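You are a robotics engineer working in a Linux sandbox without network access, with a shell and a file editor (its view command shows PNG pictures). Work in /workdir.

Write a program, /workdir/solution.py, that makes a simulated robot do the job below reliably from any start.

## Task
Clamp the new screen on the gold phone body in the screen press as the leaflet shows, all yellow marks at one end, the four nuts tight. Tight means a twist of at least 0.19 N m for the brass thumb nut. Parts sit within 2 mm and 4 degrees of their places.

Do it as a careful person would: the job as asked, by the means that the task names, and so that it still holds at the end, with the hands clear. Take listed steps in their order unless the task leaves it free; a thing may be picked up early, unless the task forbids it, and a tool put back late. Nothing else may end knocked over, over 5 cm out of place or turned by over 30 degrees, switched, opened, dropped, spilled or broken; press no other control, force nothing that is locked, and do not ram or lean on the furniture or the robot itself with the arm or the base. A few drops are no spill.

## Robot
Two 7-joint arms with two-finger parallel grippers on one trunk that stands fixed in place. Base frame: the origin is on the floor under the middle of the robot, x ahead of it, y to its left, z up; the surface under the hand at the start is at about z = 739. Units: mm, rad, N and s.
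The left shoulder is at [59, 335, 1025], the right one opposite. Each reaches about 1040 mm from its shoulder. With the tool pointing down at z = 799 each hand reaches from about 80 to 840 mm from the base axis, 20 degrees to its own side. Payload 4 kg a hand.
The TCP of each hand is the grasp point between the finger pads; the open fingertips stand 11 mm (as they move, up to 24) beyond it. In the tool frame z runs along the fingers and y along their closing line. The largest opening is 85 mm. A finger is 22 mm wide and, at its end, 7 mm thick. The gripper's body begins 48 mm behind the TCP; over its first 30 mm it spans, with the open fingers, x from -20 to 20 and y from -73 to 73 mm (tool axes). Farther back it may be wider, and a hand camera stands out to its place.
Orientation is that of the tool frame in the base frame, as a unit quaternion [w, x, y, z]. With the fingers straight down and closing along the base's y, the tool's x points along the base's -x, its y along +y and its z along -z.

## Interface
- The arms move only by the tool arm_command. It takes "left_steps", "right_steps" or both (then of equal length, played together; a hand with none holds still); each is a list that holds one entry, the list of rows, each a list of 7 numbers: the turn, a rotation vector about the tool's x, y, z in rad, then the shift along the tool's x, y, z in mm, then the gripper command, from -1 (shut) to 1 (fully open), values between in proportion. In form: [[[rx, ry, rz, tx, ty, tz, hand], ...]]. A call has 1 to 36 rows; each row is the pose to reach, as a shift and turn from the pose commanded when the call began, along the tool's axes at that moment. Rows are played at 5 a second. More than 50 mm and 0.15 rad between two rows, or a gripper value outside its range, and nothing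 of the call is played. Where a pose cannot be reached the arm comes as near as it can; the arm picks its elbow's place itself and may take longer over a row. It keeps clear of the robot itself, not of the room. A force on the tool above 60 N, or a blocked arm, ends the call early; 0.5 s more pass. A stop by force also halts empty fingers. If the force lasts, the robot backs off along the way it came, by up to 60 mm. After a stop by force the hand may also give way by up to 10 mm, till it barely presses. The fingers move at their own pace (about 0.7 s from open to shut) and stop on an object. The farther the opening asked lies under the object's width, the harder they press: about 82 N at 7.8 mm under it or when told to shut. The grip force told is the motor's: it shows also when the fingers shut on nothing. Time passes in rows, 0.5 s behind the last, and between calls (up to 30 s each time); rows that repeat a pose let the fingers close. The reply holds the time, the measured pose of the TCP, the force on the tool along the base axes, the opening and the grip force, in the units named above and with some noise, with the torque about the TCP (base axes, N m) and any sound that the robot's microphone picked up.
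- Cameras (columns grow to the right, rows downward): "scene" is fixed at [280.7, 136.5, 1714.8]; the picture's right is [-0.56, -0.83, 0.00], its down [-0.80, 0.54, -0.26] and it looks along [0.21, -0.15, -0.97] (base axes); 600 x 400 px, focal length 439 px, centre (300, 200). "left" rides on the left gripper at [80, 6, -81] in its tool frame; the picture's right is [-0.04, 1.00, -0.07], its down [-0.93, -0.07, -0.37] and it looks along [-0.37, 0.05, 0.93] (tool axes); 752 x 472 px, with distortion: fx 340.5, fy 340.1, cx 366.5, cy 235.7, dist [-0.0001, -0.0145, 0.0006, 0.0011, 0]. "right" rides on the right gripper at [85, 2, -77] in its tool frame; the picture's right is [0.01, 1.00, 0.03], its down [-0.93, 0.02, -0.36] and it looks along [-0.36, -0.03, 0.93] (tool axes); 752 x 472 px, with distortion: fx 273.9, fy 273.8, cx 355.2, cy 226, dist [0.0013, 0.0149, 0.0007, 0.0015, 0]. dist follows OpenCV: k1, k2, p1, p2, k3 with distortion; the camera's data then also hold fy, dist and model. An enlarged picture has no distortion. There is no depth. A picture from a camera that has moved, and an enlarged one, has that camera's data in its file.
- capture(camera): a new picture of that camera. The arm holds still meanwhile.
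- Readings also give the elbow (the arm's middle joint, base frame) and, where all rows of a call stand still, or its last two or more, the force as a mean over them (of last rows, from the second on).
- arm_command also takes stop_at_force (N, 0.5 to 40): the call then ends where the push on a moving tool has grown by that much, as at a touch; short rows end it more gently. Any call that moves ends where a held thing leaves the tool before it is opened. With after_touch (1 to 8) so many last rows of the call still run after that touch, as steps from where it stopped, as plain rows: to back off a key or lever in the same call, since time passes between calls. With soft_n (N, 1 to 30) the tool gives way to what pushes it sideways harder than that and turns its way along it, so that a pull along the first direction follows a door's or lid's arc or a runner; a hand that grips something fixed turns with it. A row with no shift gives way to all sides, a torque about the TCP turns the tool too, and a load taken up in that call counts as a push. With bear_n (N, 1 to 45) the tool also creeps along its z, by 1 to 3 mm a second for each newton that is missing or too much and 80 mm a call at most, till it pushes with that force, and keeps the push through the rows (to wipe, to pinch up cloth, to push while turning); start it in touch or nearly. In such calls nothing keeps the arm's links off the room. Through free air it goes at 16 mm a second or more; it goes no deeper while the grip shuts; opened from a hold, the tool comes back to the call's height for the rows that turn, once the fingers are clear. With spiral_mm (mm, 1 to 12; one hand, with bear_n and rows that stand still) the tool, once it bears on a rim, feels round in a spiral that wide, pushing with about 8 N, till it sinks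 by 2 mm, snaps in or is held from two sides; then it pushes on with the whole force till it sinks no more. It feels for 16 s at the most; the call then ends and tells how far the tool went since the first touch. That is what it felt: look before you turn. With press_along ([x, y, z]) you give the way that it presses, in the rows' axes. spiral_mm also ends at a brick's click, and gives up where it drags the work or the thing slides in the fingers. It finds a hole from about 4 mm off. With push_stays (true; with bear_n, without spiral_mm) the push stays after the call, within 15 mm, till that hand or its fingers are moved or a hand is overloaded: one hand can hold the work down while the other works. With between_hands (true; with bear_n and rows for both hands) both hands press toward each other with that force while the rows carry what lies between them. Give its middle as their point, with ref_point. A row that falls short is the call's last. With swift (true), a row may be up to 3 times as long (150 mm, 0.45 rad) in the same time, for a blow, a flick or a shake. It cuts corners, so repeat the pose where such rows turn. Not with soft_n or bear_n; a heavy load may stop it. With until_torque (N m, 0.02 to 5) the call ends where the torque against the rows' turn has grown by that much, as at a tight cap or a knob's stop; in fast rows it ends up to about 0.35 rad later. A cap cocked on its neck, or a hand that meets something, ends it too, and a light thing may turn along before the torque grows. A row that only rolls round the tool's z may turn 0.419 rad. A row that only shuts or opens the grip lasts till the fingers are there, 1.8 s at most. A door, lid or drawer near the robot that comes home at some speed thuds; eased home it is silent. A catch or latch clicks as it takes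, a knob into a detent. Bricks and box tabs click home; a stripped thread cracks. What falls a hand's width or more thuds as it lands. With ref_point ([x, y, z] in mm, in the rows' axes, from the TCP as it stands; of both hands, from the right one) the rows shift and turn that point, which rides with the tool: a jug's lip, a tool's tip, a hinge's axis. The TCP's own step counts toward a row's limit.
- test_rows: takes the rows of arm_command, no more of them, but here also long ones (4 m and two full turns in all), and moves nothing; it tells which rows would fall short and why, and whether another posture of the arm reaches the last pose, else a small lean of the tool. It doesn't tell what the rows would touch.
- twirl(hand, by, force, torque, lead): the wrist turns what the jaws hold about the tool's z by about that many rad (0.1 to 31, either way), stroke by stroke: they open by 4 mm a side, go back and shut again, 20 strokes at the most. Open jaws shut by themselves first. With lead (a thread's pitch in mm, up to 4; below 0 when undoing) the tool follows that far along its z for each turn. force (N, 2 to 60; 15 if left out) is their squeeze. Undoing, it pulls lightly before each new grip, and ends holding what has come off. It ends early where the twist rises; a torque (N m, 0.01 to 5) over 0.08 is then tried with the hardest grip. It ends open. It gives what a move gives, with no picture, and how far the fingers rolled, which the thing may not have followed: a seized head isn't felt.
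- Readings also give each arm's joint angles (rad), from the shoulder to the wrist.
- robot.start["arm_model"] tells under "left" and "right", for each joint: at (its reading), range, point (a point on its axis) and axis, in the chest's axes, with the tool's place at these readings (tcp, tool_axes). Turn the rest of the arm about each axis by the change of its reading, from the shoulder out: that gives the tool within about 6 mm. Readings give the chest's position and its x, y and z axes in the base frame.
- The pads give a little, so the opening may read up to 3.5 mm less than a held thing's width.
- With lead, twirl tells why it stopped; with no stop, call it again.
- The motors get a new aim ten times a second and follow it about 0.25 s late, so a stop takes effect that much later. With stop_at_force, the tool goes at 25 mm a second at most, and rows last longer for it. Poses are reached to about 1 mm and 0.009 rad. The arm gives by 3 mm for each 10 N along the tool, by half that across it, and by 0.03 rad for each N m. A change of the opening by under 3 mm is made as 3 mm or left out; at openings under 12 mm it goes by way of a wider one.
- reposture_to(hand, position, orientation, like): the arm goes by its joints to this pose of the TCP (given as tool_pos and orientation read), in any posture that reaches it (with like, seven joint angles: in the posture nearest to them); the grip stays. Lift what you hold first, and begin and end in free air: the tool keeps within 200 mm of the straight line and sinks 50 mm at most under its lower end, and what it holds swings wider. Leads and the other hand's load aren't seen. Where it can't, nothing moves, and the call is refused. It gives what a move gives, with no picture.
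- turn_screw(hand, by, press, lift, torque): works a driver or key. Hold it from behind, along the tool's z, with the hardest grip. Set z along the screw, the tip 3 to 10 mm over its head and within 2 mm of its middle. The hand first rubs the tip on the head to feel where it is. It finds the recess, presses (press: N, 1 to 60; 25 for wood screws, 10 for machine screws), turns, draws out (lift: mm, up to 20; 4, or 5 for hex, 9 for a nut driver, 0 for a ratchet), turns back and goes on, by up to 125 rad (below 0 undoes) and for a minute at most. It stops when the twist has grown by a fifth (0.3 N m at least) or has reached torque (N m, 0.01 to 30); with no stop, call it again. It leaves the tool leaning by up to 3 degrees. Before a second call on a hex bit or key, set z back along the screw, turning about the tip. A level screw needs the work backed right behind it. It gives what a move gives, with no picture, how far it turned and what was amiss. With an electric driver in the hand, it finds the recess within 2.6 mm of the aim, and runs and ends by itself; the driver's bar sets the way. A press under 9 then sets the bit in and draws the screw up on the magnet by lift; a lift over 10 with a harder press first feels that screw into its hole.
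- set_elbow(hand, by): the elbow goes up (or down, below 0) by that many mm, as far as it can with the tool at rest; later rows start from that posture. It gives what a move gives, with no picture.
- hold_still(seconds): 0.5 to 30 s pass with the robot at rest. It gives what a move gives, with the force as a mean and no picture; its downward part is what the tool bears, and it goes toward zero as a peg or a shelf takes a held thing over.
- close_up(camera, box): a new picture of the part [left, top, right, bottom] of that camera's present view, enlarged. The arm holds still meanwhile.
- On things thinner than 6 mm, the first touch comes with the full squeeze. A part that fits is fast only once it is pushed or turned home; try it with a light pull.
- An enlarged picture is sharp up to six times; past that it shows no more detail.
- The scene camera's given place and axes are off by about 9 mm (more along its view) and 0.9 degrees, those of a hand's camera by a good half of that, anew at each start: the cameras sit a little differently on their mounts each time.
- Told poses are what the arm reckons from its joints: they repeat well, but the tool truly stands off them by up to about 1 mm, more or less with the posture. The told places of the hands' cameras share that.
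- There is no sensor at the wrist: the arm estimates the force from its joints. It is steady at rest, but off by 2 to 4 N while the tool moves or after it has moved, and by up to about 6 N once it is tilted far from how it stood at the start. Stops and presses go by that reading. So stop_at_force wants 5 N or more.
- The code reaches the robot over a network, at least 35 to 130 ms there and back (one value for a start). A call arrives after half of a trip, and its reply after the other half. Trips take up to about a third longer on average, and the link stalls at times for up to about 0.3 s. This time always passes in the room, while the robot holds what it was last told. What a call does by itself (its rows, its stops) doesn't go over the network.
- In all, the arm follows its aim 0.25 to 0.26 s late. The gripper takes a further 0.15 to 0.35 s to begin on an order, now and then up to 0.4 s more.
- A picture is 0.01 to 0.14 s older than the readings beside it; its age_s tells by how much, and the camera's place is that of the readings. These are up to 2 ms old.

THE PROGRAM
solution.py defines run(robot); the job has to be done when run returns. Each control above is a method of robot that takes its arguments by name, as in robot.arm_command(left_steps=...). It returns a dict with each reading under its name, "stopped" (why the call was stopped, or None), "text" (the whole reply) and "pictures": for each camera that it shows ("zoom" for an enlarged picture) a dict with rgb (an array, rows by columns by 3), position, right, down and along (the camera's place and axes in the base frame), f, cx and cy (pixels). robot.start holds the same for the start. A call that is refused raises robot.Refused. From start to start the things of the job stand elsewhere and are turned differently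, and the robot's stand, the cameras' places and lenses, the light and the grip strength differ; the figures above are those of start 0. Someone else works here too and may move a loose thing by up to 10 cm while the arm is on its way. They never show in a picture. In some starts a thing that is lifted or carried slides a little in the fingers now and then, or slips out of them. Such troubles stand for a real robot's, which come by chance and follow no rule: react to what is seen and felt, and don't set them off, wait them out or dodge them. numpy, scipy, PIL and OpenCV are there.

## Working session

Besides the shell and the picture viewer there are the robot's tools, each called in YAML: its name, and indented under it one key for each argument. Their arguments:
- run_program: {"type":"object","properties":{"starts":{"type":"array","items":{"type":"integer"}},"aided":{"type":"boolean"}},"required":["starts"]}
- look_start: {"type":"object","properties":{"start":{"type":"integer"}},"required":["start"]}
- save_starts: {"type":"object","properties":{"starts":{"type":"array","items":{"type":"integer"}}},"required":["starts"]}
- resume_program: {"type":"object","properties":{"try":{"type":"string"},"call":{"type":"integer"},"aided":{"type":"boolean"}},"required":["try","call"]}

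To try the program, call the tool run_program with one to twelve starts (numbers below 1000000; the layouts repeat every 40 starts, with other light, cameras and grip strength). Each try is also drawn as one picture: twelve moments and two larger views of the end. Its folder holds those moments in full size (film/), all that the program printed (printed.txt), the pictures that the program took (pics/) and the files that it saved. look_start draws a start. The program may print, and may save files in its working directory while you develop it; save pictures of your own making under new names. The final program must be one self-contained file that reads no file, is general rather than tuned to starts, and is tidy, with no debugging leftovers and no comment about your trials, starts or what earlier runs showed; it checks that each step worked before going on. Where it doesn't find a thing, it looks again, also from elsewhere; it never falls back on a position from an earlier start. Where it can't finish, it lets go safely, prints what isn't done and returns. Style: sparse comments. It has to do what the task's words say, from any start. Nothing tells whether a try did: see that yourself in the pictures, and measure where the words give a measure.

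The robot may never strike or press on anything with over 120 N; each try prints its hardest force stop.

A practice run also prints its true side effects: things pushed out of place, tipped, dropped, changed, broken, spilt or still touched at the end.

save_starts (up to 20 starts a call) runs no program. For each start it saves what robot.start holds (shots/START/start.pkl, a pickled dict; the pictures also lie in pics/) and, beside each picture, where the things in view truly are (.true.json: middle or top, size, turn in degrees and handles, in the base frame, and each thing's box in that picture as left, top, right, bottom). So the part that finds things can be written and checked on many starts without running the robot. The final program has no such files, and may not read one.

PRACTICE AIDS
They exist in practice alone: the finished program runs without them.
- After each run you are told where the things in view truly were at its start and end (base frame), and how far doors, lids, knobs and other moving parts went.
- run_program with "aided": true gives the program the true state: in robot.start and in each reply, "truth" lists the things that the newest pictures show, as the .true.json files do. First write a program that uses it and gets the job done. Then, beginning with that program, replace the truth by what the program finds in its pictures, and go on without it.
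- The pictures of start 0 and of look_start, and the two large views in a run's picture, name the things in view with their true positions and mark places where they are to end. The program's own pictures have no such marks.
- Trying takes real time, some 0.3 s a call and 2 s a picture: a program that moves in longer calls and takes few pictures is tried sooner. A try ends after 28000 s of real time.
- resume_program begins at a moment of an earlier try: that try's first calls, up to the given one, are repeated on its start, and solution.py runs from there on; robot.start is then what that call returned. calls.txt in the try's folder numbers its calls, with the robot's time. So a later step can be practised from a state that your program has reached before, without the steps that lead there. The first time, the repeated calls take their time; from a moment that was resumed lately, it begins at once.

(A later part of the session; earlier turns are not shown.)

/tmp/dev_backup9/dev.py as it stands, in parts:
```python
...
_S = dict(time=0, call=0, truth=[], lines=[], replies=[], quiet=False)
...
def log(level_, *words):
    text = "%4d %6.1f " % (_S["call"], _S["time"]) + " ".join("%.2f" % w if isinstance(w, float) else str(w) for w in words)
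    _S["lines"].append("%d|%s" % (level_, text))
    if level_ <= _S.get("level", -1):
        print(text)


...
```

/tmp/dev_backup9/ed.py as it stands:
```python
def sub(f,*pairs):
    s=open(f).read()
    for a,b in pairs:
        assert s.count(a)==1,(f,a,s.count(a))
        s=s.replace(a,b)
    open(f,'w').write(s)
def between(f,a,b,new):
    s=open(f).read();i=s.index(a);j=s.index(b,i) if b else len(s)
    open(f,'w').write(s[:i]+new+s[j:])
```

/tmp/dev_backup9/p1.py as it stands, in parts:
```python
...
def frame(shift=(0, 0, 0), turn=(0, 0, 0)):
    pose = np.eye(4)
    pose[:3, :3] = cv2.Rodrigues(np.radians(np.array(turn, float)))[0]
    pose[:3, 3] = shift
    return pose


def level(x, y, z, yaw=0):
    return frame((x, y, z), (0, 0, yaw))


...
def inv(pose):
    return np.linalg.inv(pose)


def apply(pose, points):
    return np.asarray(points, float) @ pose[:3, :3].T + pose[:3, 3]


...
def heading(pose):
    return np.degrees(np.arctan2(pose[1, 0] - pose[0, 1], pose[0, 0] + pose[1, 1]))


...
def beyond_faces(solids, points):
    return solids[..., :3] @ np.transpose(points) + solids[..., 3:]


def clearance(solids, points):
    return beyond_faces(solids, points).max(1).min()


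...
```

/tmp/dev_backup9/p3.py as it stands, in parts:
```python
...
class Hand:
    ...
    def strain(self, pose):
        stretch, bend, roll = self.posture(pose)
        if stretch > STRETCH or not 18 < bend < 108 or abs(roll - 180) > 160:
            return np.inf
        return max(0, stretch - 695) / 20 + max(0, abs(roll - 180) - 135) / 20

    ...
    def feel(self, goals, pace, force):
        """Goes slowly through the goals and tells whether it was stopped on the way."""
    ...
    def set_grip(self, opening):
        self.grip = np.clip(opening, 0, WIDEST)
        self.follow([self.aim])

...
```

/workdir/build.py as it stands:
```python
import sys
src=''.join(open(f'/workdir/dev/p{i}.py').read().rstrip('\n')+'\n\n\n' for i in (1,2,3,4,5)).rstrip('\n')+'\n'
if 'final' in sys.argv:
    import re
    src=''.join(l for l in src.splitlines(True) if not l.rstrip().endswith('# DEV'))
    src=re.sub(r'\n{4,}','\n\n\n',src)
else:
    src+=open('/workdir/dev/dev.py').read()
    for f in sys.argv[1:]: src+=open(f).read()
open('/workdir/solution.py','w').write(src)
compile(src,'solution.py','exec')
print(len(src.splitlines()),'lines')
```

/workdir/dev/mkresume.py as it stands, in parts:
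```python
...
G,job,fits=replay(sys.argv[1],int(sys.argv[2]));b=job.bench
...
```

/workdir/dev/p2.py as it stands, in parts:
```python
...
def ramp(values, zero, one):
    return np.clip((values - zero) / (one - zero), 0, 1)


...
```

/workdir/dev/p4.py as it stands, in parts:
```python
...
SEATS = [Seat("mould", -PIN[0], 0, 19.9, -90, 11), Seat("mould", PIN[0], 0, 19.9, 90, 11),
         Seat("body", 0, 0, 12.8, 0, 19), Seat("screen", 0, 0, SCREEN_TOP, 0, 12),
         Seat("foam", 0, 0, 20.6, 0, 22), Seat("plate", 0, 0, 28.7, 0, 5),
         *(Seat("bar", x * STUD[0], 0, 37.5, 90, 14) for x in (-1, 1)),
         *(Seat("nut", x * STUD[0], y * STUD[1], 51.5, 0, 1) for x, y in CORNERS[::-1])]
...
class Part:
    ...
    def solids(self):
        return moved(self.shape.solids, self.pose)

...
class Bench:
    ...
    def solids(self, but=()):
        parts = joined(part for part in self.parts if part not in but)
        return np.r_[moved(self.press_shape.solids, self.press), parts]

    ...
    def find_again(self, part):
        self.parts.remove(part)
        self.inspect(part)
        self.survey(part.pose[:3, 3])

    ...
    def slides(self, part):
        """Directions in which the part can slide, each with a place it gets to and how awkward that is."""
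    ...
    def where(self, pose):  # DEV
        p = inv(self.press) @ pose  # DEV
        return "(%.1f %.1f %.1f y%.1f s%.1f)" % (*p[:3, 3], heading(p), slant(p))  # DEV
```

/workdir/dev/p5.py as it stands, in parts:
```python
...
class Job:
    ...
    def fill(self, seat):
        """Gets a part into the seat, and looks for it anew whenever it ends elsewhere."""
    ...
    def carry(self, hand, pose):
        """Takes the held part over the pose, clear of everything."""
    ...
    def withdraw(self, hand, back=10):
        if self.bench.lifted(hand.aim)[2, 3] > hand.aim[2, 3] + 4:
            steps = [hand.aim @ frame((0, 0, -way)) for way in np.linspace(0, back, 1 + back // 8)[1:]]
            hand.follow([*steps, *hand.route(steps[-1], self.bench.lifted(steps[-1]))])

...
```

```bash
cd /workdir && grep -E "^(0|1|-1)\|" runs/036_start12345/log.txt | grep -v " inf$" | cut -c1-200 | head -60
```

```text
1|   8  154.0 inspect body (-109.2 -9.9 11.1 y89.1 s36.0) 3 0.70
1|  16  193.9 found body (-13.5 -4.7 35.8 y21.2 s0.5) 0.71 T[-0.4 -0.8  0.4] yaw -64.0/-64 tilt 13
1|  16  193.9 plan body ways_to_seat 0.8 left w 61/72 [-0.    0.   11.41] tilt 0 lean 0 roll 326 | tilt -0 lean 0 roll 305 | (-0.0 -0.0 13.5 y-0.0 s0.0)
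1|  18  197.0 locate body (-13.9 -4.7 37.1 y21.1 s0.9) 0.55 c1.00 [-0.4   0.15  1.26] [ 0.31  0.27 -0.1 ] T[-0.4 -0.4  1.7] yaw -64.0/-64 tilt 13
0|  18  197.0 RETRY body it is not where it was
1|  24  204.9 inspect body (-13.5 -4.7 35.8 y21.2 s0.5) 3 0.99 (-13.7 -5.2 35.9 y21.2 s12.6) T[-0.2 -0.2  0.6] yaw -64.0/-64 tilt 13
1|  24  204.9 plan body ways_to_seat 1.4 left w 61/72 [ 0.   -0.   11.41] tilt -2 lean -12 roll 158 | tilt 0 lean -0 roll 125 | (-0.0 -0.0 13.5 y-0.0 s0.0)
1|  26  209.0 locate body (-13.6 -5.1 35.6 y21.2 s12.8) 0.97 c1.00 [ 0.1  -0.01 -0.38] [ 0.17  0.31 -0.03] T[-0.1 -0.2  0.2] yaw -64.0/-64 tilt 13
0|  26  209.0 placed body off [-13.15  -4.28  22.08] [11.92  4.89 20.43]
1|  28  213.2 gripped body 61.1 61.2 [-2.2 -2.8  2.9] [-0.02  0.53  0.63]
1|  32  217.7 sight body 0.98 c1.00 [ 0.57  0.01 -0.86] [ 0.17  0.07 -0.05] T[-0.1 -0.2 -0.7] yaw -85.0/-84 tilt 0
1|  34  219.9 sight body 0.98 c1.00 [ 0.44 -0.04 -0.07] [-0.11 -0.15  0.06] T[-0.8 -0.5 -0.2] yaw -85.0/-84 tilt 0
1|  35  223.8 down body [ 0.61 -0.37  0.63] [-1.1 -3.2 -0.2]
1|  38  226.7 locate body (0.1 0.8 14.4 y-0.0 s0.3) 1.00 c1.00 [0.05 0.8  1.  ] [-0.17  0.18 -0.01] T[-0.4 -0.5 -0. ] yaw -85.0/-84 tilt 0
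0|  38  226.7 placed body off [0.16 0.67 0.95] [-0.15  0.21 -0.05]
1|  38  226.7 plan screen ways_to_seat 2.5 left w 61/72 [ 0.   -0.   14.57] tilt 0 lean -0 roll 114 | tilt 0 lean -0 roll 126 | (0.0 0.0 16.4 y0.0 s0.0)
1|  40  229.0 locate screen (-187.7 62.6 -3.0 y4.9 s0.2) 0.98 c1.00 [-0.12 -1.   -0.38] [-0.08  0.13 -0.04] T[-0.6 -0.4 -0.1] yaw -80.0/-79 tilt 0
1|  42  234.6 gripped screen 61.1 61.2 [-0.2 -2.2  2.6] [-0.72  0.06  0.53]
1|  46  239.2 sight screen 0.97 c1.00 [ 0.4  -0.13 -0.76] [-0.6   0.06  0.21] T[-0.5 -0.8 -0.5] yaw -85.0/-84 tilt 1
1|  48  241.7 sight screen 0.98 c1.00 [ 0.37  0.08 -0.38] [-0.23 -0.14  0.11] T[-0.4 -0.4 -0.9] yaw -85.0/-84 tilt 1
1|  49  244.5 down screen [0.43 0.   0.83] [-0.1 -2.8  4. ]
1|  52  247.6 locate screen (-0.5 0.4 17.0 y0.3 s0.2) 0.94 c1.00 [-0.51  0.41  0.7 ] [-0.13  0.12  0.28] T[-1.1  0.  -1. ] yaw -85.0/-84 tilt 0
0|  52  247.6 placed screen off [-0.61  0.29  0.6 ] [-0.1   0.13  0.21]
-1|  52  247.6 end: real 146 cpu 60 retries 1
```

```bash
cd /workdir && cat dev/awk.py | head -50; cat > /tmp/exp.py <<'E'

_set_down = Job.set_down
def _set_down2(self, hand, place, entry):
    if not _S["spots"]:
        return _set_down(self, hand, place, entry)
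    x, y, z, yaw = _S["spots"].pop(0)
    b = self.bench
    target = min((hand.press @ level(x, y, z + hand.part.shape.height, yaw + k) for k in (0, 180)), key=lambda p: hand.strain(p @ inv(hand.hold)))
    self.carry(hand, target)
    hand.feel([target @ inv(hand.hold)], 4, 9)
    hand.set_grip(hand.grasp.width + 9)
    log(0, "DROP", x, y, z, yaw)
    self.withdraw(hand)
    hand.part.pose = target
    part, hand.part = hand.part, None
    b.find_again(part)
    raise StopIteration
Job.set_down = _set_down2
def experiment(job):
    _S["level"] = 0
    _S["cap"] = 4200
    b = job.bench
    for h in b.hands:
        h.aim = h.pose
    for seat, spots in ((2, [(-108, -10, 30, 90), (-110, 35, 30, 90), (110, 0, 30, 85), (0, 84, 50, 3)]),
                        (3, [(-108, 0, 30, 92), (0, -84, 50, 0)]), (4, []), (5, [(108, 10, 30, 90)]), (6, [(-95, 0, 30, 90), (0, 66, 50, 0)])):
        _S["spots"] = spots
        while True:
            try:
                job.under_way = False
                job.fill(SEATS[seat])
                break
            except StopIteration:
                pass
        log(0, "DONE", seat)
E
python dev/mkresume.py 033_start12345/ 65 /tmp/exp.py
```

```text
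_fill, _set_down, _run_down = Job.fill, Job.set_down, Job.run_down
_AWK = {3: (-77, 78, 9, 16), 6: (-106, 0, 10, 90), 7: (88, 0, 12, 90), 8: (41, 77, 14, 0), 9: (0, -50, 20, 0)}
def _fill2(self, seat):
    if SEATS.index(seat) > max(_AWK):
        raise GiveUp("test over")
    _S["awk"] = _AWK.get(SEATS.index(seat))
    _fill(self, seat)
def _set_down2(self, hand, place, entry):
    spot = _S.pop("awk", None)
    if not spot:
        return _set_down(self, hand, place, entry)
    b = self.bench
    poses = [b.press @ level(*b.scale * np.array(spot[:3]), spot[3] + t) for t in range(0, 360, PERIOD[hand.part.kind])]
    obs = b.obstacles([hand.part])
    def up(p):
        while crowding(obs, p @ inv(hand.hold), int(hand.opening + 6)) == np.inf:
            p = raised(p, 2)
        return p
    pose = min(map(up, poses), key=lambda p: strain_at(b, hand, p @ inv(hand.hold)) + p[2, 3] / 5 + abs(hand.posture(p @ inv(hand.hold))[2] - hand.roll) / 150)
    self.carry(hand, pose)
    hand.feel([pose @ inv(hand.hold)], 4, 8)
    self.check_hold(hand)
    log(0, "AWK", hand.part.kind, b.where(hand.part.pose))
    self.release(hand)
    raise Retry("set down awkwardly for the test")
Job.fill, Job.set_down = _fill2, _set_down2
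1818 lines
```

resume_program:
  try: "033_start12345"
  call: 65
  aided: true

```text
start 12345: the program ran to its end; ended at 1104 s after 374 calls; force stops 0; side effects: none; picture: runs/037_start12345/film.png
truly, at the start (base frame, mm): green mould end middle [729.0, 64.0, 767.0], turned 5.0 degrees; blue clamp bar middle [622.0, 286.0, 766.0], turned -85.0 degrees; green mould end middle [744.0, -42.0, 767.0], turned 7.0 degrees; blue clamp bar middle [674.0, -283.0, 766.0], turned -85.0 degrees; gold phone body middle [595.0, 192.0, 766.0], turned 96.0 degrees; new white screen middle [678.0, 193.0, 763.0], turned -80.0 degrees; orange foam pad middle [628.0, -186.0, 763.0], turned -85.0 degrees; black pressure plate middle [716.0, -183.0, 766.0], turned 105.0 degrees; brass thumb nut middle [592.0, 340.0, 762.0], turned 145.0 degrees; brass thumb nut middle [648.0, 354.0, 762.0], turned 26.0 degrees; brass thumb nut middle [640.0, -346.0, 762.0], turned 22.0 degrees; brass thumb nut middle [719.0, -348.0, 762.0], turned 162.0 degrees; screen press middle [634.0, 0.0, 784.0], turned -85.0 degrees; grey job board middle [662.0, 3.0, 755.0], turned -85.0 degrees; leaflet middle [872.0, 72.0, 881.0], turned -82.0 degrees
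truly, at the end (base frame, mm): green mould end middle [628.0, 63.0, 780.0], turned 95.0 degrees; blue clamp bar middle [738.0, 10.0, 758.0], turned -169.0 degrees; green mould end middle [640.0, -64.0, 780.0], turned -84.0 degrees; blue clamp bar middle [631.0, 34.0, 803.0], turned -85.0 degrees; gold phone body middle [634.0, 0.0, 778.0], turned -84.0 degrees; new white screen middle [634.0, 0.0, 784.0], turned -85.0 degrees; orange foam pad middle [634.0, -1.0, 788.0], turned -85.0 degrees; black pressure plate middle [634.0, 0.0, 795.0], turned -84.0 degrees; brass thumb nut middle [592.0, 340.0, 762.0], turned 145.0 degrees; brass thumb nut middle [648.0, 354.0, 762.0], turned 26.0 degrees; brass thumb nut middle [640.0, -346.0, 762.0], turned 22.0 degrees; brass thumb nut middle [719.0, -348.0, 762.0], turned 162.0 degrees; screen press middle [634.0, 0.0, 784.0], turned -85.0 degrees; grey job board middle [662.0, 2.0, 755.0], turned -85.0 degrees; leaflet middle [883.0, 75.0, 881.0], turned -79.0 degrees
Trying the body again: it slipped out of the fingers
  10  130.4 RETRY body it slipped out of the fingers
Trying the body again: the fingers met something
  44  257.0 RETRY body the fingers met something
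Trying the body again: the fingers did not get hold
  56  309.5 RETRY body the fingers did not get hold
Trying the body again: the fingers met something
  66  330.3 RETRY body the fingers met something
 101  427.1 DROP -110 35 30 90
 117  465.2 DROP 110 0 30 85
Trying the body again: the right hand was stopped: out of reach
 145  546.4 RETRY body the right hand was stopped: out of reach
 171  591.8 placed body off [-0.59 -0.15  0.73] [0.06 0.23 0.08]
 171  591.8 DONE 2
Trying the screen again: it is not where it was
 174  598.6 RETRY screen it is not where it was
 189  633.4 DROP -108 0 30 92
Trying the screen again: it slipped out of the fingers
 216  746.2 RETRY screen it slipped out of the fingers
 236  785.7 placed screen off [-0.2   0.38  0.64] [-0.17  0.16 -0.06]
 236  785.7 DONE 3
 258  822.0 placed foam off [ 0.32 -0.01  0.43] [-0.24  0.1  -0.26]
 258  822.0 DONE 4
 267  839.5 DROP 108 10 30 90
 301  950.0 placed plate off [-0.06  0.03  0.4 ] [-0.24 -0.12  0.3 ]
 301  950.0 DONE 5
 311  969.7 DROP -95 0 30 90
 352 1064.2 DROP 0 66 50 0
 374 1103.5 placed bar off [ 0.34  0.67 -0.14] [ 0.26 -0.09 -0.1 ]
 374 1103.5 DONE 6
 374 1103.5 end: real 1256 cpu 429 retries 7
```

```bash
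cd /workdir && grep -E "^(0|1|-1)\|" runs/037_start12345/log.txt | grep -v -E " inf$|sight|locate|placed" | sed -e 's/T\[.*//' -e 's/\[[^]]*\] tilt.*|//' | cut -c1-150 | head -120
```

```text
1|   2  113.6 plan body ways_to_seat 4.0 left w 61/72  (-0.0 -0.0 13.5 y-0.0 s0.0)
1|   7  124.7 gripped body 61.1 61.2 [-1.5 -3.4  2.2] [0.01 0.26 1.03]
0|  10  130.4 RETRY body it slipped out of the fingers
1|  16  140.3 inspect body (-109.0 -10.2 77.5 y91.8 s0.2) 3 0.99 (-104.6 -1.6 12.8 y90.0 s39.6) 
1|  16  140.3 plan body ways_to_push 5.0 left w 0/0  (-159.6 -1.6 12.8 y90.0 s39.6)
1|  21  166.1 pushed [-3.74 55.38  0.17] [-0.5 -2.8  1.5]
1|  28  177.9 inspect body (-159.5 -1.0 12.5 y90.0 s39.6) 3 0.91 (-106.3 -1.1 12.2 y90.3 s38.2) 
1|  28  177.9 plan body ways_to_push 6.0 left w 0/0  (-106.3 -111.1 12.3 y90.3 s38.2)
1|  34  208.8 pushed [-109.94   -7.91   -0.01] [-1.4 -2.3  0.4]
1|  41  220.3 inspect body (-107.0 -111.1 11.9 y90.4 s38.0) 3 0.96 (-114.7 -34.8 4.0 y90.3 s17.6) 
1|  41  220.3 plan body ways_to_seat 13.3 left w 61/72  (-0.0 -0.0 13.5 y-0.0 s0.0)
0|  44  257.0 RETRY body the fingers met something
1|  51  269.3 inspect body (-114.1 -35.0 3.7 y90.3 s17.8) 3 0.88 (-113.8 -34.5 3.8 y90.3 s17.9) 
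1|  51  269.3 plan body ways_to_seat 14.5 left w 61/72  (-0.0 -0.0 13.5 y-0.0 s0.0)
1|  55  307.5 gripped body 61.1 58.0 [-2.4  9.6  8.5] [1.53 9.42 3.81]
0|  56  309.5 RETRY body the fingers did not get hold
1|  63  321.8 inspect body (-114.0 -34.8 3.7 y90.3 s17.8) 3 0.95 (-113.8 -34.3 3.9 y90.4 s17.9) 
1|  63  321.8 plan body ways_to_seat 15.7 left w 61/72  (-0.0 -0.0 13.5 y-0.0 s0.0)
0|  66  330.3 RETRY body the fingers met something
1|  73  342.6 inspect body (-114.2 -34.6 3.6 y90.4 s17.8) 3 0.89 (-113.7 -34.5 3.8 y90.4 s18.1) 
1|  73  342.6 plan body ways_to_seat 16.7 left w 61/72  (-0.0 -0.0 13.5 y-0.0 s0.0)
1|  73  342.6 plan body ways_aside 9.2 left w 61/72  (-78.7 -146.5 -13.0 y0.6 s0.0)
1|  77  380.7 gripped body 61.1 61.2 [ 0.1 -3.4 -0.5] [0.02 0.08 0.43]
1|  82  393.6 down body [ 0.69 -0.77  3.03] [-0.1 -5.1  1.7]
1|  83  395.1 down body [ 0.19 -0.47  3.03] [-2.2 -2.6  0.5]
1|  84  396.5 down body [ 0.39 -0.57  3.03] [-1.9 -1.1  1.1]
1|  92  409.5 inspect body (-78.1 -146.2 -10.1 y0.8 s0.3) 3 0.96 (-77.3 -146.4 -10.6 y1.7 s0.2) 
1|  92  409.5 plan body ways_to_seat 1.7 left w 61/72  (-0.0 -0.0 13.5 y-0.0 s0.0)
1|  96  417.1 gripped body 61.1 61.2 [-1.3 -1.3  1.5] [-0.36  0.28 -0.34]
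0| 101  427.1 DROP -110 35 30 90
1| 108  438.8 inspect body (-110.0 35.0 37.8 y90.0 s0.0) 3 0.97 (-113.0 39.9 7.6 y90.8 s4.4) 
1| 108  438.8 plan body ways_to_seat 10.7 left w 61/72  (-0.0 -0.0 13.5 y-0.0 s0.0)
1| 112  456.7 gripped body 61.1 61.2 [-2.  -0.8  0.9] [ 0.13  0.33 -0.25]
0| 117  465.2 DROP 110 0 30 85
1| 125  479.6 inspect body (110.0 0.0 37.8 y85.0 s0.0) 3 0.94 (111.1 -7.3 9.4 y90.3 s1.1) 
1| 125  479.6 plan body ways_to_push 6.9 right w 0/0  (111.1 -117.3 9.5 y90.3 s1.1)
1| 131  512.3 pushed [-109.22   -9.03    1.38] [ 1.1 -0.4  2.8]
1| 138  521.8 inspect body (110.3 -116.9 9.9 y90.3 s1.4) 3 0.96 (111.4 -108.0 0.5 y91.1 s10.0) 
1| 138  521.8 plan body ways_to_seat 2.2 right w 61/72  (-0.0 -0.0 13.5 y-0.0 s0.0)
1| 142  540.1 gripped body 61.1 61.2 [0.3 1.5 0.7] [ 0.04 -0.59  0.06]
0| 145  546.4 RETRY body the right hand was stopped: out of reach
1| 149  556.8 down body [0.76 0.59 2.02] [ 0.6  0.9 -0.7]
1| 157  567.7 inspect body (0.7 -144.8 -11.0 y0.5 s0.3) 3 0.96 (1.4 -146.3 -10.9 y0.2 s0.5) 
1| 157  567.7 plan body ways_to_seat 1.8 right w 61/72  (-0.0 -0.0 13.5 y-0.0 s0.0)
1| 161  577.2 gripped body 61.1 61.2 [-0.8  1.6  0.5] [ 0.17 -0.16  0.26]
1| 168  587.6 down body [0.88 0.8  0.57] [-1.2  0.8  2.8]
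0| 171  591.8 DONE 2
1| 171  591.8 plan screen ways_to_seat 3.4 left w 61/72  (0.0 0.0 16.4 y0.0 s0.0)
0| 174  598.6 RETRY screen it is not where it was
1| 180  606.5 inspect screen (-188.7 61.2 -2.6 y5.5 s0.0) 3 0.93 (-201.7 54.2 -2.4 y-12.5 s0.1) 
1| 180  606.5 plan screen ways_to_seat 3.6 left w 61/72  (0.0 0.0 16.4 y0.0 s0.0)
1| 184  623.8 gripped screen 61.1 61.2 [-1.  -2.6  0.8] [ 0.06 -0.48  0.16]
0| 189  633.4 DROP -108 0 30 92
1| 196  644.9 inspect screen (-108.0 0.0 32.9 y-88.0 s0.0) 3 0.88 (-114.7 -0.0 -1.5 y-89.3 s16.8) 
1| 196  644.9 plan screen ways_to_push 6.4 left w 0/0  (-114.7 -110.0 -1.4 y-89.3 s16.8)
1| 202  693.0 pushed [-109.42   -8.85   -0.25] [-1.  -3.8  1.9]
1| 209  702.3 inspect screen (-114.6 -109.5 -2.3 y-89.4 s16.6) 3 0.86 (-131.2 -101.4 -4.8 y-108.0 s14.3) 
1| 209  702.3 plan screen ways_to_seat 3.6 left w 61/72  (0.0 0.0 16.4 y0.0 s0.0)
1| 213  740.6 gripped screen 61.1 61.2 [-2.6 -1.6  1.6] [ 0.09 -0.16  0.8 ]
0| 216  746.2 RETRY screen it slipped out of the fingers
1| 222  754.9 inspect screen (-48.1 -89.0 78.6 y-38.6 s5.0) 3 0.94 (-83.3 -138.2 -15.5 y5.3 s0.4) 
1| 222  754.9 plan screen ways_to_seat 2.8 left w 61/72  (0.0 0.0 16.4 y0.0 s0.0)
1| 226  772.6 gripped screen 61.1 61.2 [-0.8 -3.4  3.4] [ 0.16 -0.52  1.51]
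1| 233  782.3 down screen [ 0.33 -0.16  0.91] [-3.1 -2.4  3.9]
0| 236  785.7 DONE 3
1| 236  785.7 plan foam ways_to_seat 4.0 right w 60/70  (0.0 0.0 21.7 y0.0 s0.0)
1| 245  803.7 bunched 23.2 [-1.6  0.9  5.9] 
1| 252  815.9 down foam [-0.14 -0.02 -0.73] [-0.6  0.6 -0.1]
0| 258  822.0 DONE 4
1| 258  822.0 plan plate ways_to_seat 3.0 right w 60/70  (0.0 0.0 30.2 y-0.0 s0.0)
1| 262  830.0 gripped plate 59.8 60.0 [-0.6  1.3  0.9] [-0.27  0.62 -0.68]
0| 267  839.5 DROP 108 10 30 90
1| 274  851.3 inspect plate (108.0 10.0 38.5 y90.0 s0.0) 3 0.86 (113.2 9.2 3.4 y90.0 s16.9) 
1| 274  851.3 plan plate ways_to_push 8.8 right w 0/0  (113.2 119.2 3.3 y90.0 s16.9)
1| 280  895.5 pushed [109.08   9.72   0.  ] [-3.3  0.5  0.7]
1| 287  905.2 inspect plate (113.2 119.0 2.0 y89.8 s16.9) 3 0.81 (118.5 115.1 3.0 y85.0 s17.3) 
1| 287  905.2 plan plate ways_to_seat 6.3 right w 60/70  (0.0 0.0 30.2 y180.0 s0.0)
1| 291  935.2 gripped plate 59.8 60.0 [-1.  -0.9  2.1] [0.33 0.42 0.14]
1| 298  946.5 down plate [ 0.08  0.4  -0.13] [-0.8  0.1  3.8]
0| 301  950.0 DONE 5
1| 301  950.0 plan bar ways_to_seat 3.8 left w 21/32  (-33.7 -0.0 39.5 y90.0 s0.0)
1| 306  961.5 gripped bar 21.1 20.8 [-1.2 -2.5  2.1] [-0.16 -0.5  -1.13]
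0| 311  969.7 DROP -95 0 30 90
1| 318  981.2 inspect bar (-95.0 -0.0 38.4 y90.0 s0.0) 3 0.95 (-94.5 0.8 8.4 y90.8 s0.2) 
1| 318  981.2 plan bar ways_to_push 8.2 left w 0/0  (-149.5 -94.5 8.6 y90.8 s0.2)
1| 323 1000.7 pushed [-5.66  3.28  2.01] [ 0.4 -2.6  0.7]
1| 330 1010.8 inspect bar (-97.8 -5.4 7.8 y90.9 s0.6) 3 0.94 (-94.6 0.7 8.7 y90.9 s0.2) 
1| 330 1010.8 plan bar ways_to_push 10.4 left w 0/0  (-94.6 -109.3 8.8 y90.9 s0.2)
1| 336 1034.0 pushed [-109.88   -9.92   -0.11] [-1.  -2.  -0.5]
1| 343 1043.3 inspect bar (-94.0 -109.7 8.2 y90.9 s0.4) 3 0.96 (-93.4 -100.5 1.7 y91.6 s11.6) 
1| 343 1043.3 plan bar ways_to_seat 1.6 left w 21/32  (-33.7 -0.0 39.5 y90.0 s0.0)
1| 347 1055.3 gripped bar 21.1 21.2 [-3.8 -4.1  2.9] [ 0.22 -0.22 -0.04]
0| 352 1064.2 DROP 0 66 50 0
1| 359 1075.2 inspect bar (0.0 66.0 58.4 y-0.0 s0.0) 3 0.97 (-1.8 104.2 -5.5 y-173.3 s0.6) 
1| 359 1075.2 plan bar ways_to_seat 4.6 right w 21/32  (-33.7 -0.0 39.5 y90.0 s0.0)
1| 364 1090.7 gripped bar 21.1 21.2 [0.9 1.3 1.6] [0.37 0.11 0.85]
1| 371 1100.1 down bar [ 0.71  0.97 -0.12] [-0.4 -0.6  4.5]
0| 374 1103.5 DONE 6
-1| 374 1103.5 end: real 1256 cpu 429 retries 7
```

```bash
cd /workdir && python - <<'E'
import sys;sys.path.insert(0,'dev')
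from ed import *
between('dev/p4.py','    def slides(self, part):','    def where(self, pose):','''    def slides(self, part):
        """Directions in which the part can slide, each with a place it gets to and how awkward that is."""
        others, outline = self.solids([part]), part.outline() + (0, 0, 2.5)
        touching = min(0, clearance(others, outline)) - 1.5
        for angle, far in itertools.product(range(0, 360, 30), (55, 110)):
            axes = level(*outline.mean(0), heading(self.press) + angle)
            way = [outline + step * axes[:3, 0] for step in range(5, far + 1, 5)]
            x, y, _ = apply(inv(self.room), way[-1]).T
            in_bounds = abs(x.mean()) < 340 and y.mean() > -160 and y.max() < 140
            if in_bounds and all(clearance(others, points) > touching for points in way):
                snags = np.mean([(beyond_faces(self.rails, points).max(1) < 0).any() for points in way])
                cramped = ramp(beyond_faces(others, way[-1]).max(1), 40, 0).mean(1).sum()
                place = inv(self.press) @ frame(far * axes[:3, 0]) @ part.pose
                yield angle, axes, place, cramped + 2.5 * snags + (far + 2 * max(0, y.mean())) / 400

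''')
E
python build.py /tmp/cap.py; python /tmp/t_push.py 2>&1 | grep -E "^[0-9]+ \(-1..\.. .{3,5} [0-9]|push" | cut -c1-200; time python dev/cov.py
```

```text
1773 lines
79 (-109.2 -9.9 11.1 y89.1 s36.0)
   0    0.0 plan body ways_to_push 6.5 left w 0/0 [ 67.76 -52.55   9.39] tilt -0 lean 0 roll 268 | tilt -0 lean 0 roll 267 | (-136.7 -57.6 11.2 y89.1 s36.0)
   0    0.0 plan body ways_to_push 7.4 left w 0/0 [  2.52 -54.78   9.79] tilt -0 lean 0 roll 210 | tilt -0 lean 0 roll 206 | (-164.2 -9.9 11.2 y89.1 s36.0)
   0    0.0 plan body ways_to_push 7.7 left w 0/0 [79.28 -6.66 10.69] tilt -0 lean 0 roll 204 | tilt -0 lean 0 roll 209 | (-109.2 -119.9 11.2 y89.1 s36.0)
94 (-113.8 -8.9 3.5 y90.6 s17.5)
   0    0.0 plan body ways_to_push 6.2 left w 0/0 [79.34 -6.04 17.75] tilt -0 lean 0 roll 204 | tilt -0 lean 0 roll 208 | (-113.8 -118.9 3.6 y90.6 s17.5)
   0    0.0 plan body ways_to_push 7.9 left w 0/0 [ 71.5  -47.3   14.73] tilt -0 lean 0 roll 177 | tilt -0 lean 0 roll 177 | (-168.8 -104.1 3.6 y90.6 s17.5)
   0    0.0 plan body ways_to_push 10.2 left w 0/0 [79.34 -6.04 17.75] tilt -0 lean 0 roll 204 | tilt -0 lean 0 roll 208 | (-113.8 -118.9 3.6 y90.6 s17.5)
105 (-115.5 -11.7 3.0 y90.6 s16.9)
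   0    0.0 plan body ways_to_push 6.8 left w 0/0 [81.35 -9.12 18.07] tilt -7 lean -0 roll 119 | tilt -7 lean -0 roll 126 | (-115.5 -121.7 3.1 y90.6 s16.9)
   0    0.0 plan body ways_to_push 7.7 left w 0/0 [ 71.49 -47.12  14.97] tilt -0 lean -0 roll 177 | tilt -0 lean -0 roll 177 | (-170.5 -107.0 3.2 y90.6 s16.9)
   0    0.0 plan body ways_to_push 10.6 left w 0/0 [-81.18  -3.84  17.39] tilt -0 lean -0 roll 121 | tilt -0 lean -0 roll 118 | (-115.5 43.3 3.0 y90.6 s16.9)
116 (-115.6 43.4 3.2 y90.7 s16.9)
   0    0.0 plan body ways_to_push 8.5 left w 0/0 [77.34 -6.64 20.14] tilt 7 lean -0 roll 204 | tilt 7 lean 0 roll 210 | (-115.6 -66.6 3.3 y90.7 s16.9)
   0    0.0 plan body ways_to_push 11.2 left w 0/0 [ 68.82 -46.05  16.54] tilt 7 lean -0 roll 175 | tilt 7 lean 0 roll 173 | (-170.6 -51.8 3.4 y90.7 s16.9)
   0    0.0 plan body ways_to_push 12.5 left w 0/0 [77.34 -6.64 20.14] tilt 7 lean -0 roll 204 | tilt 7 lean 0 roll 210 | (-115.6 -66.6 3.3 y90.7 s16.9)
240 start 13 seat 1 mould (55.5 138.5 -6.6 y16.4 s73.9)
659 start 10 seat 0 mould (-32.3 152.0 1.1 y-11.3 s0.0)
76 start 18 seat 8 nut (7.1 51.0 -0.0 y20.4 s180.0)
77 start 18 seat 8 nut (58.1 52.2 -0.0 y-15.8 s180.0)
101 start 13 seat 10 nut (-1.5 53.3 -0.0 y174.7 s180.0)
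154 start 1 seat 8 nut (64.8 57.9 17.3 y170.4 s51.6)
433 start 4 seat 8 nut (-1.7 42.0 -0.0 y-179.6 s180.0)
477 start 13 seat 10 nut (-37.4 77.6 -13.4 y-126.9 s180.0)
535 start 2 seat 8 nut (53.0 166.1 -3.9 y-119.6 s6.5)
555 start 8 seat 8 nut (1.1 45.1 -0.0 y30.9 s180.0)
563 start 17 seat 8 nut (29.9 71.6 -12.3 y113.3 s180.0)
607 start 11 seat 11 nut (-10.8 -51.6 -0.0 y-177.7 s180.0)
bar {'seat': 86, 'push': 17, 'tip': 11} max cpu 6.1
body {'tip': 8, 'seat': 127, 'aside': 3} max cpu 5.3
mould {'aside': 1, 'seat': 62, 'tip': 25, 'NONE': 2} max cpu 3.4
nut {'tip': 80, 'seat': 100, 'NONE': 10, 'push': 5} max cpu 4.8
plate {'seat': 51} max cpu 0.9
screen {'seat': 60, 'tip': 3, 'push': 6, 'aside': 3} max cpu 6.1
real	4m23.750s
user	8m38.358s
sys	0m0.486s
```

```bash
cd /workdir && python build.py final && grep -nE "_S\b|\blog\(|truth|DEV|open\(" solution.py; awk 'length>112' solution.py; python -m pyflakes solution.py 2>&1 | head; cp solution.py /tmp/final_038.py; md5sum solution.py; rm -rf /tmp/dev_backup10; cp -r dev /tmp/dev_backup10; diff /tmp/final_031.py solution.py
```

```text
1675 lines
405:        foreign = ramp(norm(np.log((profile + 10) / (inner + 10))), 0.2, 0.5)
466:    return np.log(rgb + 6) @ np.array([[1, 0, 1 / 3], [-1, 1, 1 / 3], [0, -1, 1 / 3]])
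512:        maps = {**colour_maps(rgb, view.hand.white), **self.edge_maps(np.log(rgb + 6))}
python3.13: No module named pyflakes
7b7decd102cf6dfd3768f564aaa02ff2  solution.py
188c188
<         self.rods = np.array(rods) * scale
---
>         self.rods, self.plain = np.array(rods) * scale, "plain" in dict(patches)
193c193
<         edges = [self.edges]
---
>         edges = [self.edges[self.edges[:, 2] > -1] if self.plain else self.edges]
214c214
<     give = 0
---
>     give, plain = 0, False
297,298c297,298
<     edges = [rounded(61.2, 28.25, 8.2, z) for z in (-0.2, -7.7)]
<     return Shape(scale, 8, edges, [slab(61.2, 28.25, 8.2, 7.7) @ frame((0, 0, 0.2))],
---
>     edges = [rounded(61.3, 28.38, 8.3, z) for z in (-0.2, -7.7)]
>     return Shape(scale, 8, edges, [slab(61.3, 28.38, 8.3, 7.7) @ frame((0, 0, 0.2))],
401c401,408
<     best = np.arange(len(edges)), merit.argmax(1)
---
>     trust = np.ones_like(merit)
>     if shape.plain:
>         # The rim of a plain top is the first edge on the way out.
>         inner = view.colours((pixels + across * (span + 2.5 / pixel_size)[:, None])[:, None])
>         foreign = ramp(norm(np.log((profile + 10) / (inner + 10))), 0.2, 0.5)
>         passed = np.cumsum(foreign[:, ::-1], 1)[:, ::-1] * (span * pixel_size / count)[:, None]
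>         trust = np.exp(-(passed[:, 2:-2] / (np.maximum(1, 2 * pixel_size[:, None]) + reach / 8)) ** 2)
>     best = np.arange(len(edges)), (merit * trust).argmax(1)
405c412
<     weight = (merit[best] > 0) * seen ** 2 / (seen ** 2 + (1.5 * view.grain) ** 2)
---
>     weight = (merit[best] > 0) * ramp(trust[best], 0, 0.4) * seen ** 2 / (seen ** 2 + (1.5 * view.grain) ** 2)
480c487
< def colour_share(view, patch, pose, others):
---
> def colour_share(view, patch, pose, others, if_hidden=0):
486c493
<     return colour_maps(rgb, view.hand.white)[colour][0, seen].sum() / max(seen.sum(), 1)
---
>     return colour_maps(rgb, view.hand.white)[colour][0, seen].mean() if seen.any() else if_hidden
752a760
> ON_RAILS = ("body", "screen", "foam", "plate", "bar")
804c812
<         self.parts = []
---
>         self.parts, self.rails = [], NOTHING
1000c1008
<         rails = 0 if kind in ("mould", "nut") else RAIL_HEIGHT
---
>         rails = RAIL_HEIGHT * (kind in ON_RAILS)
1089a1098,1104
>     def note_rails(self):
>         """The long parts are laid out on pairs of rails, which stay behind."""
>         heights = (self.press[2, 3] - 99, self.press[2, 3] + self.board + RAIL_HEIGHT)
>         pair = np.array([box((x - 3, x + 3), (-18, 18), heights) for x in (-36, 36)])
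>         beds = [level(*part.pose[:2, 3], 0, heading(part.pose)) for part in self.parts if part.kind in ON_RAILS]
>         self.rails = np.concatenate([NOTHING, *(moved(pair, bed) for bed in beds)])
> 
1091c1106
<         """Directions in which the part can slide, each with the place it gets to and how cramped that is."""
---
>         """Directions in which the part can slide, each with a place it gets to and how awkward that is."""
1093,1094c1108,1109
<         touching = min(0, clearance(others, outline)) - 0.5
<         for angle in range(0, 360, 30):
---
>         touching = min(0, clearance(others, outline)) - 1.5
>         for angle, far in itertools.product(range(0, 360, 30), (55, 110)):
1096,1100c1111,1118
<             way = [frame(far * axes[:3, 0]) for far in range(5, 56, 5)]
<             gaps = [beyond_faces(others, apply(shift, outline)).max(1) for shift in way]
<             place = inv(self.press) @ way[-1] @ part.pose
<             if np.min(gaps) > touching and all(np.abs(place[:2, 3]) < (340, 120)):
<                 yield axes, place, ramp(gaps[-1], 40, 0).mean(1).sum()
---
>             way = [outline + step * axes[:3, 0] for step in range(5, far + 1, 5)]
>             x, y, _ = apply(inv(self.room), way[-1]).T
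>             in_bounds = abs(x.mean()) < 340 and y.mean() > -160 and y.max() < 140
>             if in_bounds and all(clearance(others, points) > touching for points in way):
>                 snags = np.mean([(beyond_faces(self.rails, points).max(1) < 0).any() for points in way])
>                 cramped = ramp(beyond_faces(others, way[-1]).max(1), 40, 0).mean(1).sum()
>                 place = inv(self.press) @ frame(far * axes[:3, 0]) @ part.pose
>                 yield angle, axes, place, cramped + 2.5 * snags + (far + 2 * max(0, y.mean())) / 400
1141,1142c1159,1160
<         across = across[up > tips - depth / 4]
<         width, corner = np.ptp(across), np.clip(tilt / 6, -5, 5)
---
>         caught = across[up > tips - depth / 4]
>         width, corner = np.ptp(caught), np.clip(tilt / 6, -5, 5)
1144,1145c1162,1164
<         if 6 < width < WIDEST - 2.5 and height < up.max() - 2.5:
<             pose = (level(shift, across.min() + width / 2, height) @ pointing_down(0, tilt)
---
>         on_a_slope = 1.6 * depth < width < np.ptp(across) - 15
>         if 6 < width < WIDEST - 2.5 and height < up.max() - 2.5 and not on_a_slope:
>             pose = (level(shift, caught.min() + width / 2, height) @ pointing_down(0, tilt)
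1171c1190
<         self.failures, self.detours = Counter(), 0
---
>         self.failures, self.detours, self.tipped_at = Counter(), 0, []
1212c1231,1232
<         for index, (axes, place, cramped) in enumerate(self.bench.slides(part)):
---
>         for angle, axes, place, awkward in self.bench.slides(part):
>             skew = abs(np.sin(np.radians(2 * heading(inv(axes) @ part.pose)))) * (part.kind != "nut")
1220,1221c1240,1241
<                 cost = abs(tilt) / 7 + abs(side) / 4 + 5 * cramped + 4 * self.failures[index]
<                 yield cost, Grasp(index, inv(part.pose) @ pose, 0, 0), [place]
---
>                 cost = abs(tilt) / 7 + abs(side) / 4 + 5 * awkward + 3 * skew + 4 * self.failures[angle]
>                 yield cost, Grasp(angle, inv(part.pose) @ pose, 0, 0), [place]
1262,1263c1282,1290
<         for ways in (self.ways_to_tip, self.ways_to_push):
<             leg = leg or self.easiest(parts, ways)[1]
---
>         return leg or self.rescue(parts)
> 
>     def rescue(self, parts):
>         """A leg for a part that offers no proper pinch; where tipping gets it nowhere, it is pushed."""
>         leg = self.easiest(parts, self.ways_to_tip)[1]
>         if leg:
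>             self.tipped_at.append(leg.part.pose[:3, 3])
>         if not leg or sum(norm(self.tipped_at - self.tipped_at[-1]) < 8) > 2:
>             leg = self.easiest(parts, self.ways_to_push)[1] or leg
1306a1334
>         bench.note_rails()
1317c1345
<                 view = self.approach(leg)
---
>                 view = self.approach(leg, planner.failures)
1360c1388
<         share = colour_share(view, part.shape.patches[0], pose, others)
---
>         share = colour_share(view, part.shape.patches[0], pose, others, if_hidden=support > 0.88)
1379c1407
<     def approach(self, leg):
---
>     def approach(self, leg, failures):
1381c1409,1410
<         leg.hand.grip = leg.grasp.opening
---
>         failures[leg.grasp.pinch] += 0.4
>         leg.hand.grip = leg.grasp.opening or WIDEST
1386a1416
>         failures[leg.grasp.pinch] -= 0.4
1436a1467
>         hand.set_grip(0)
```

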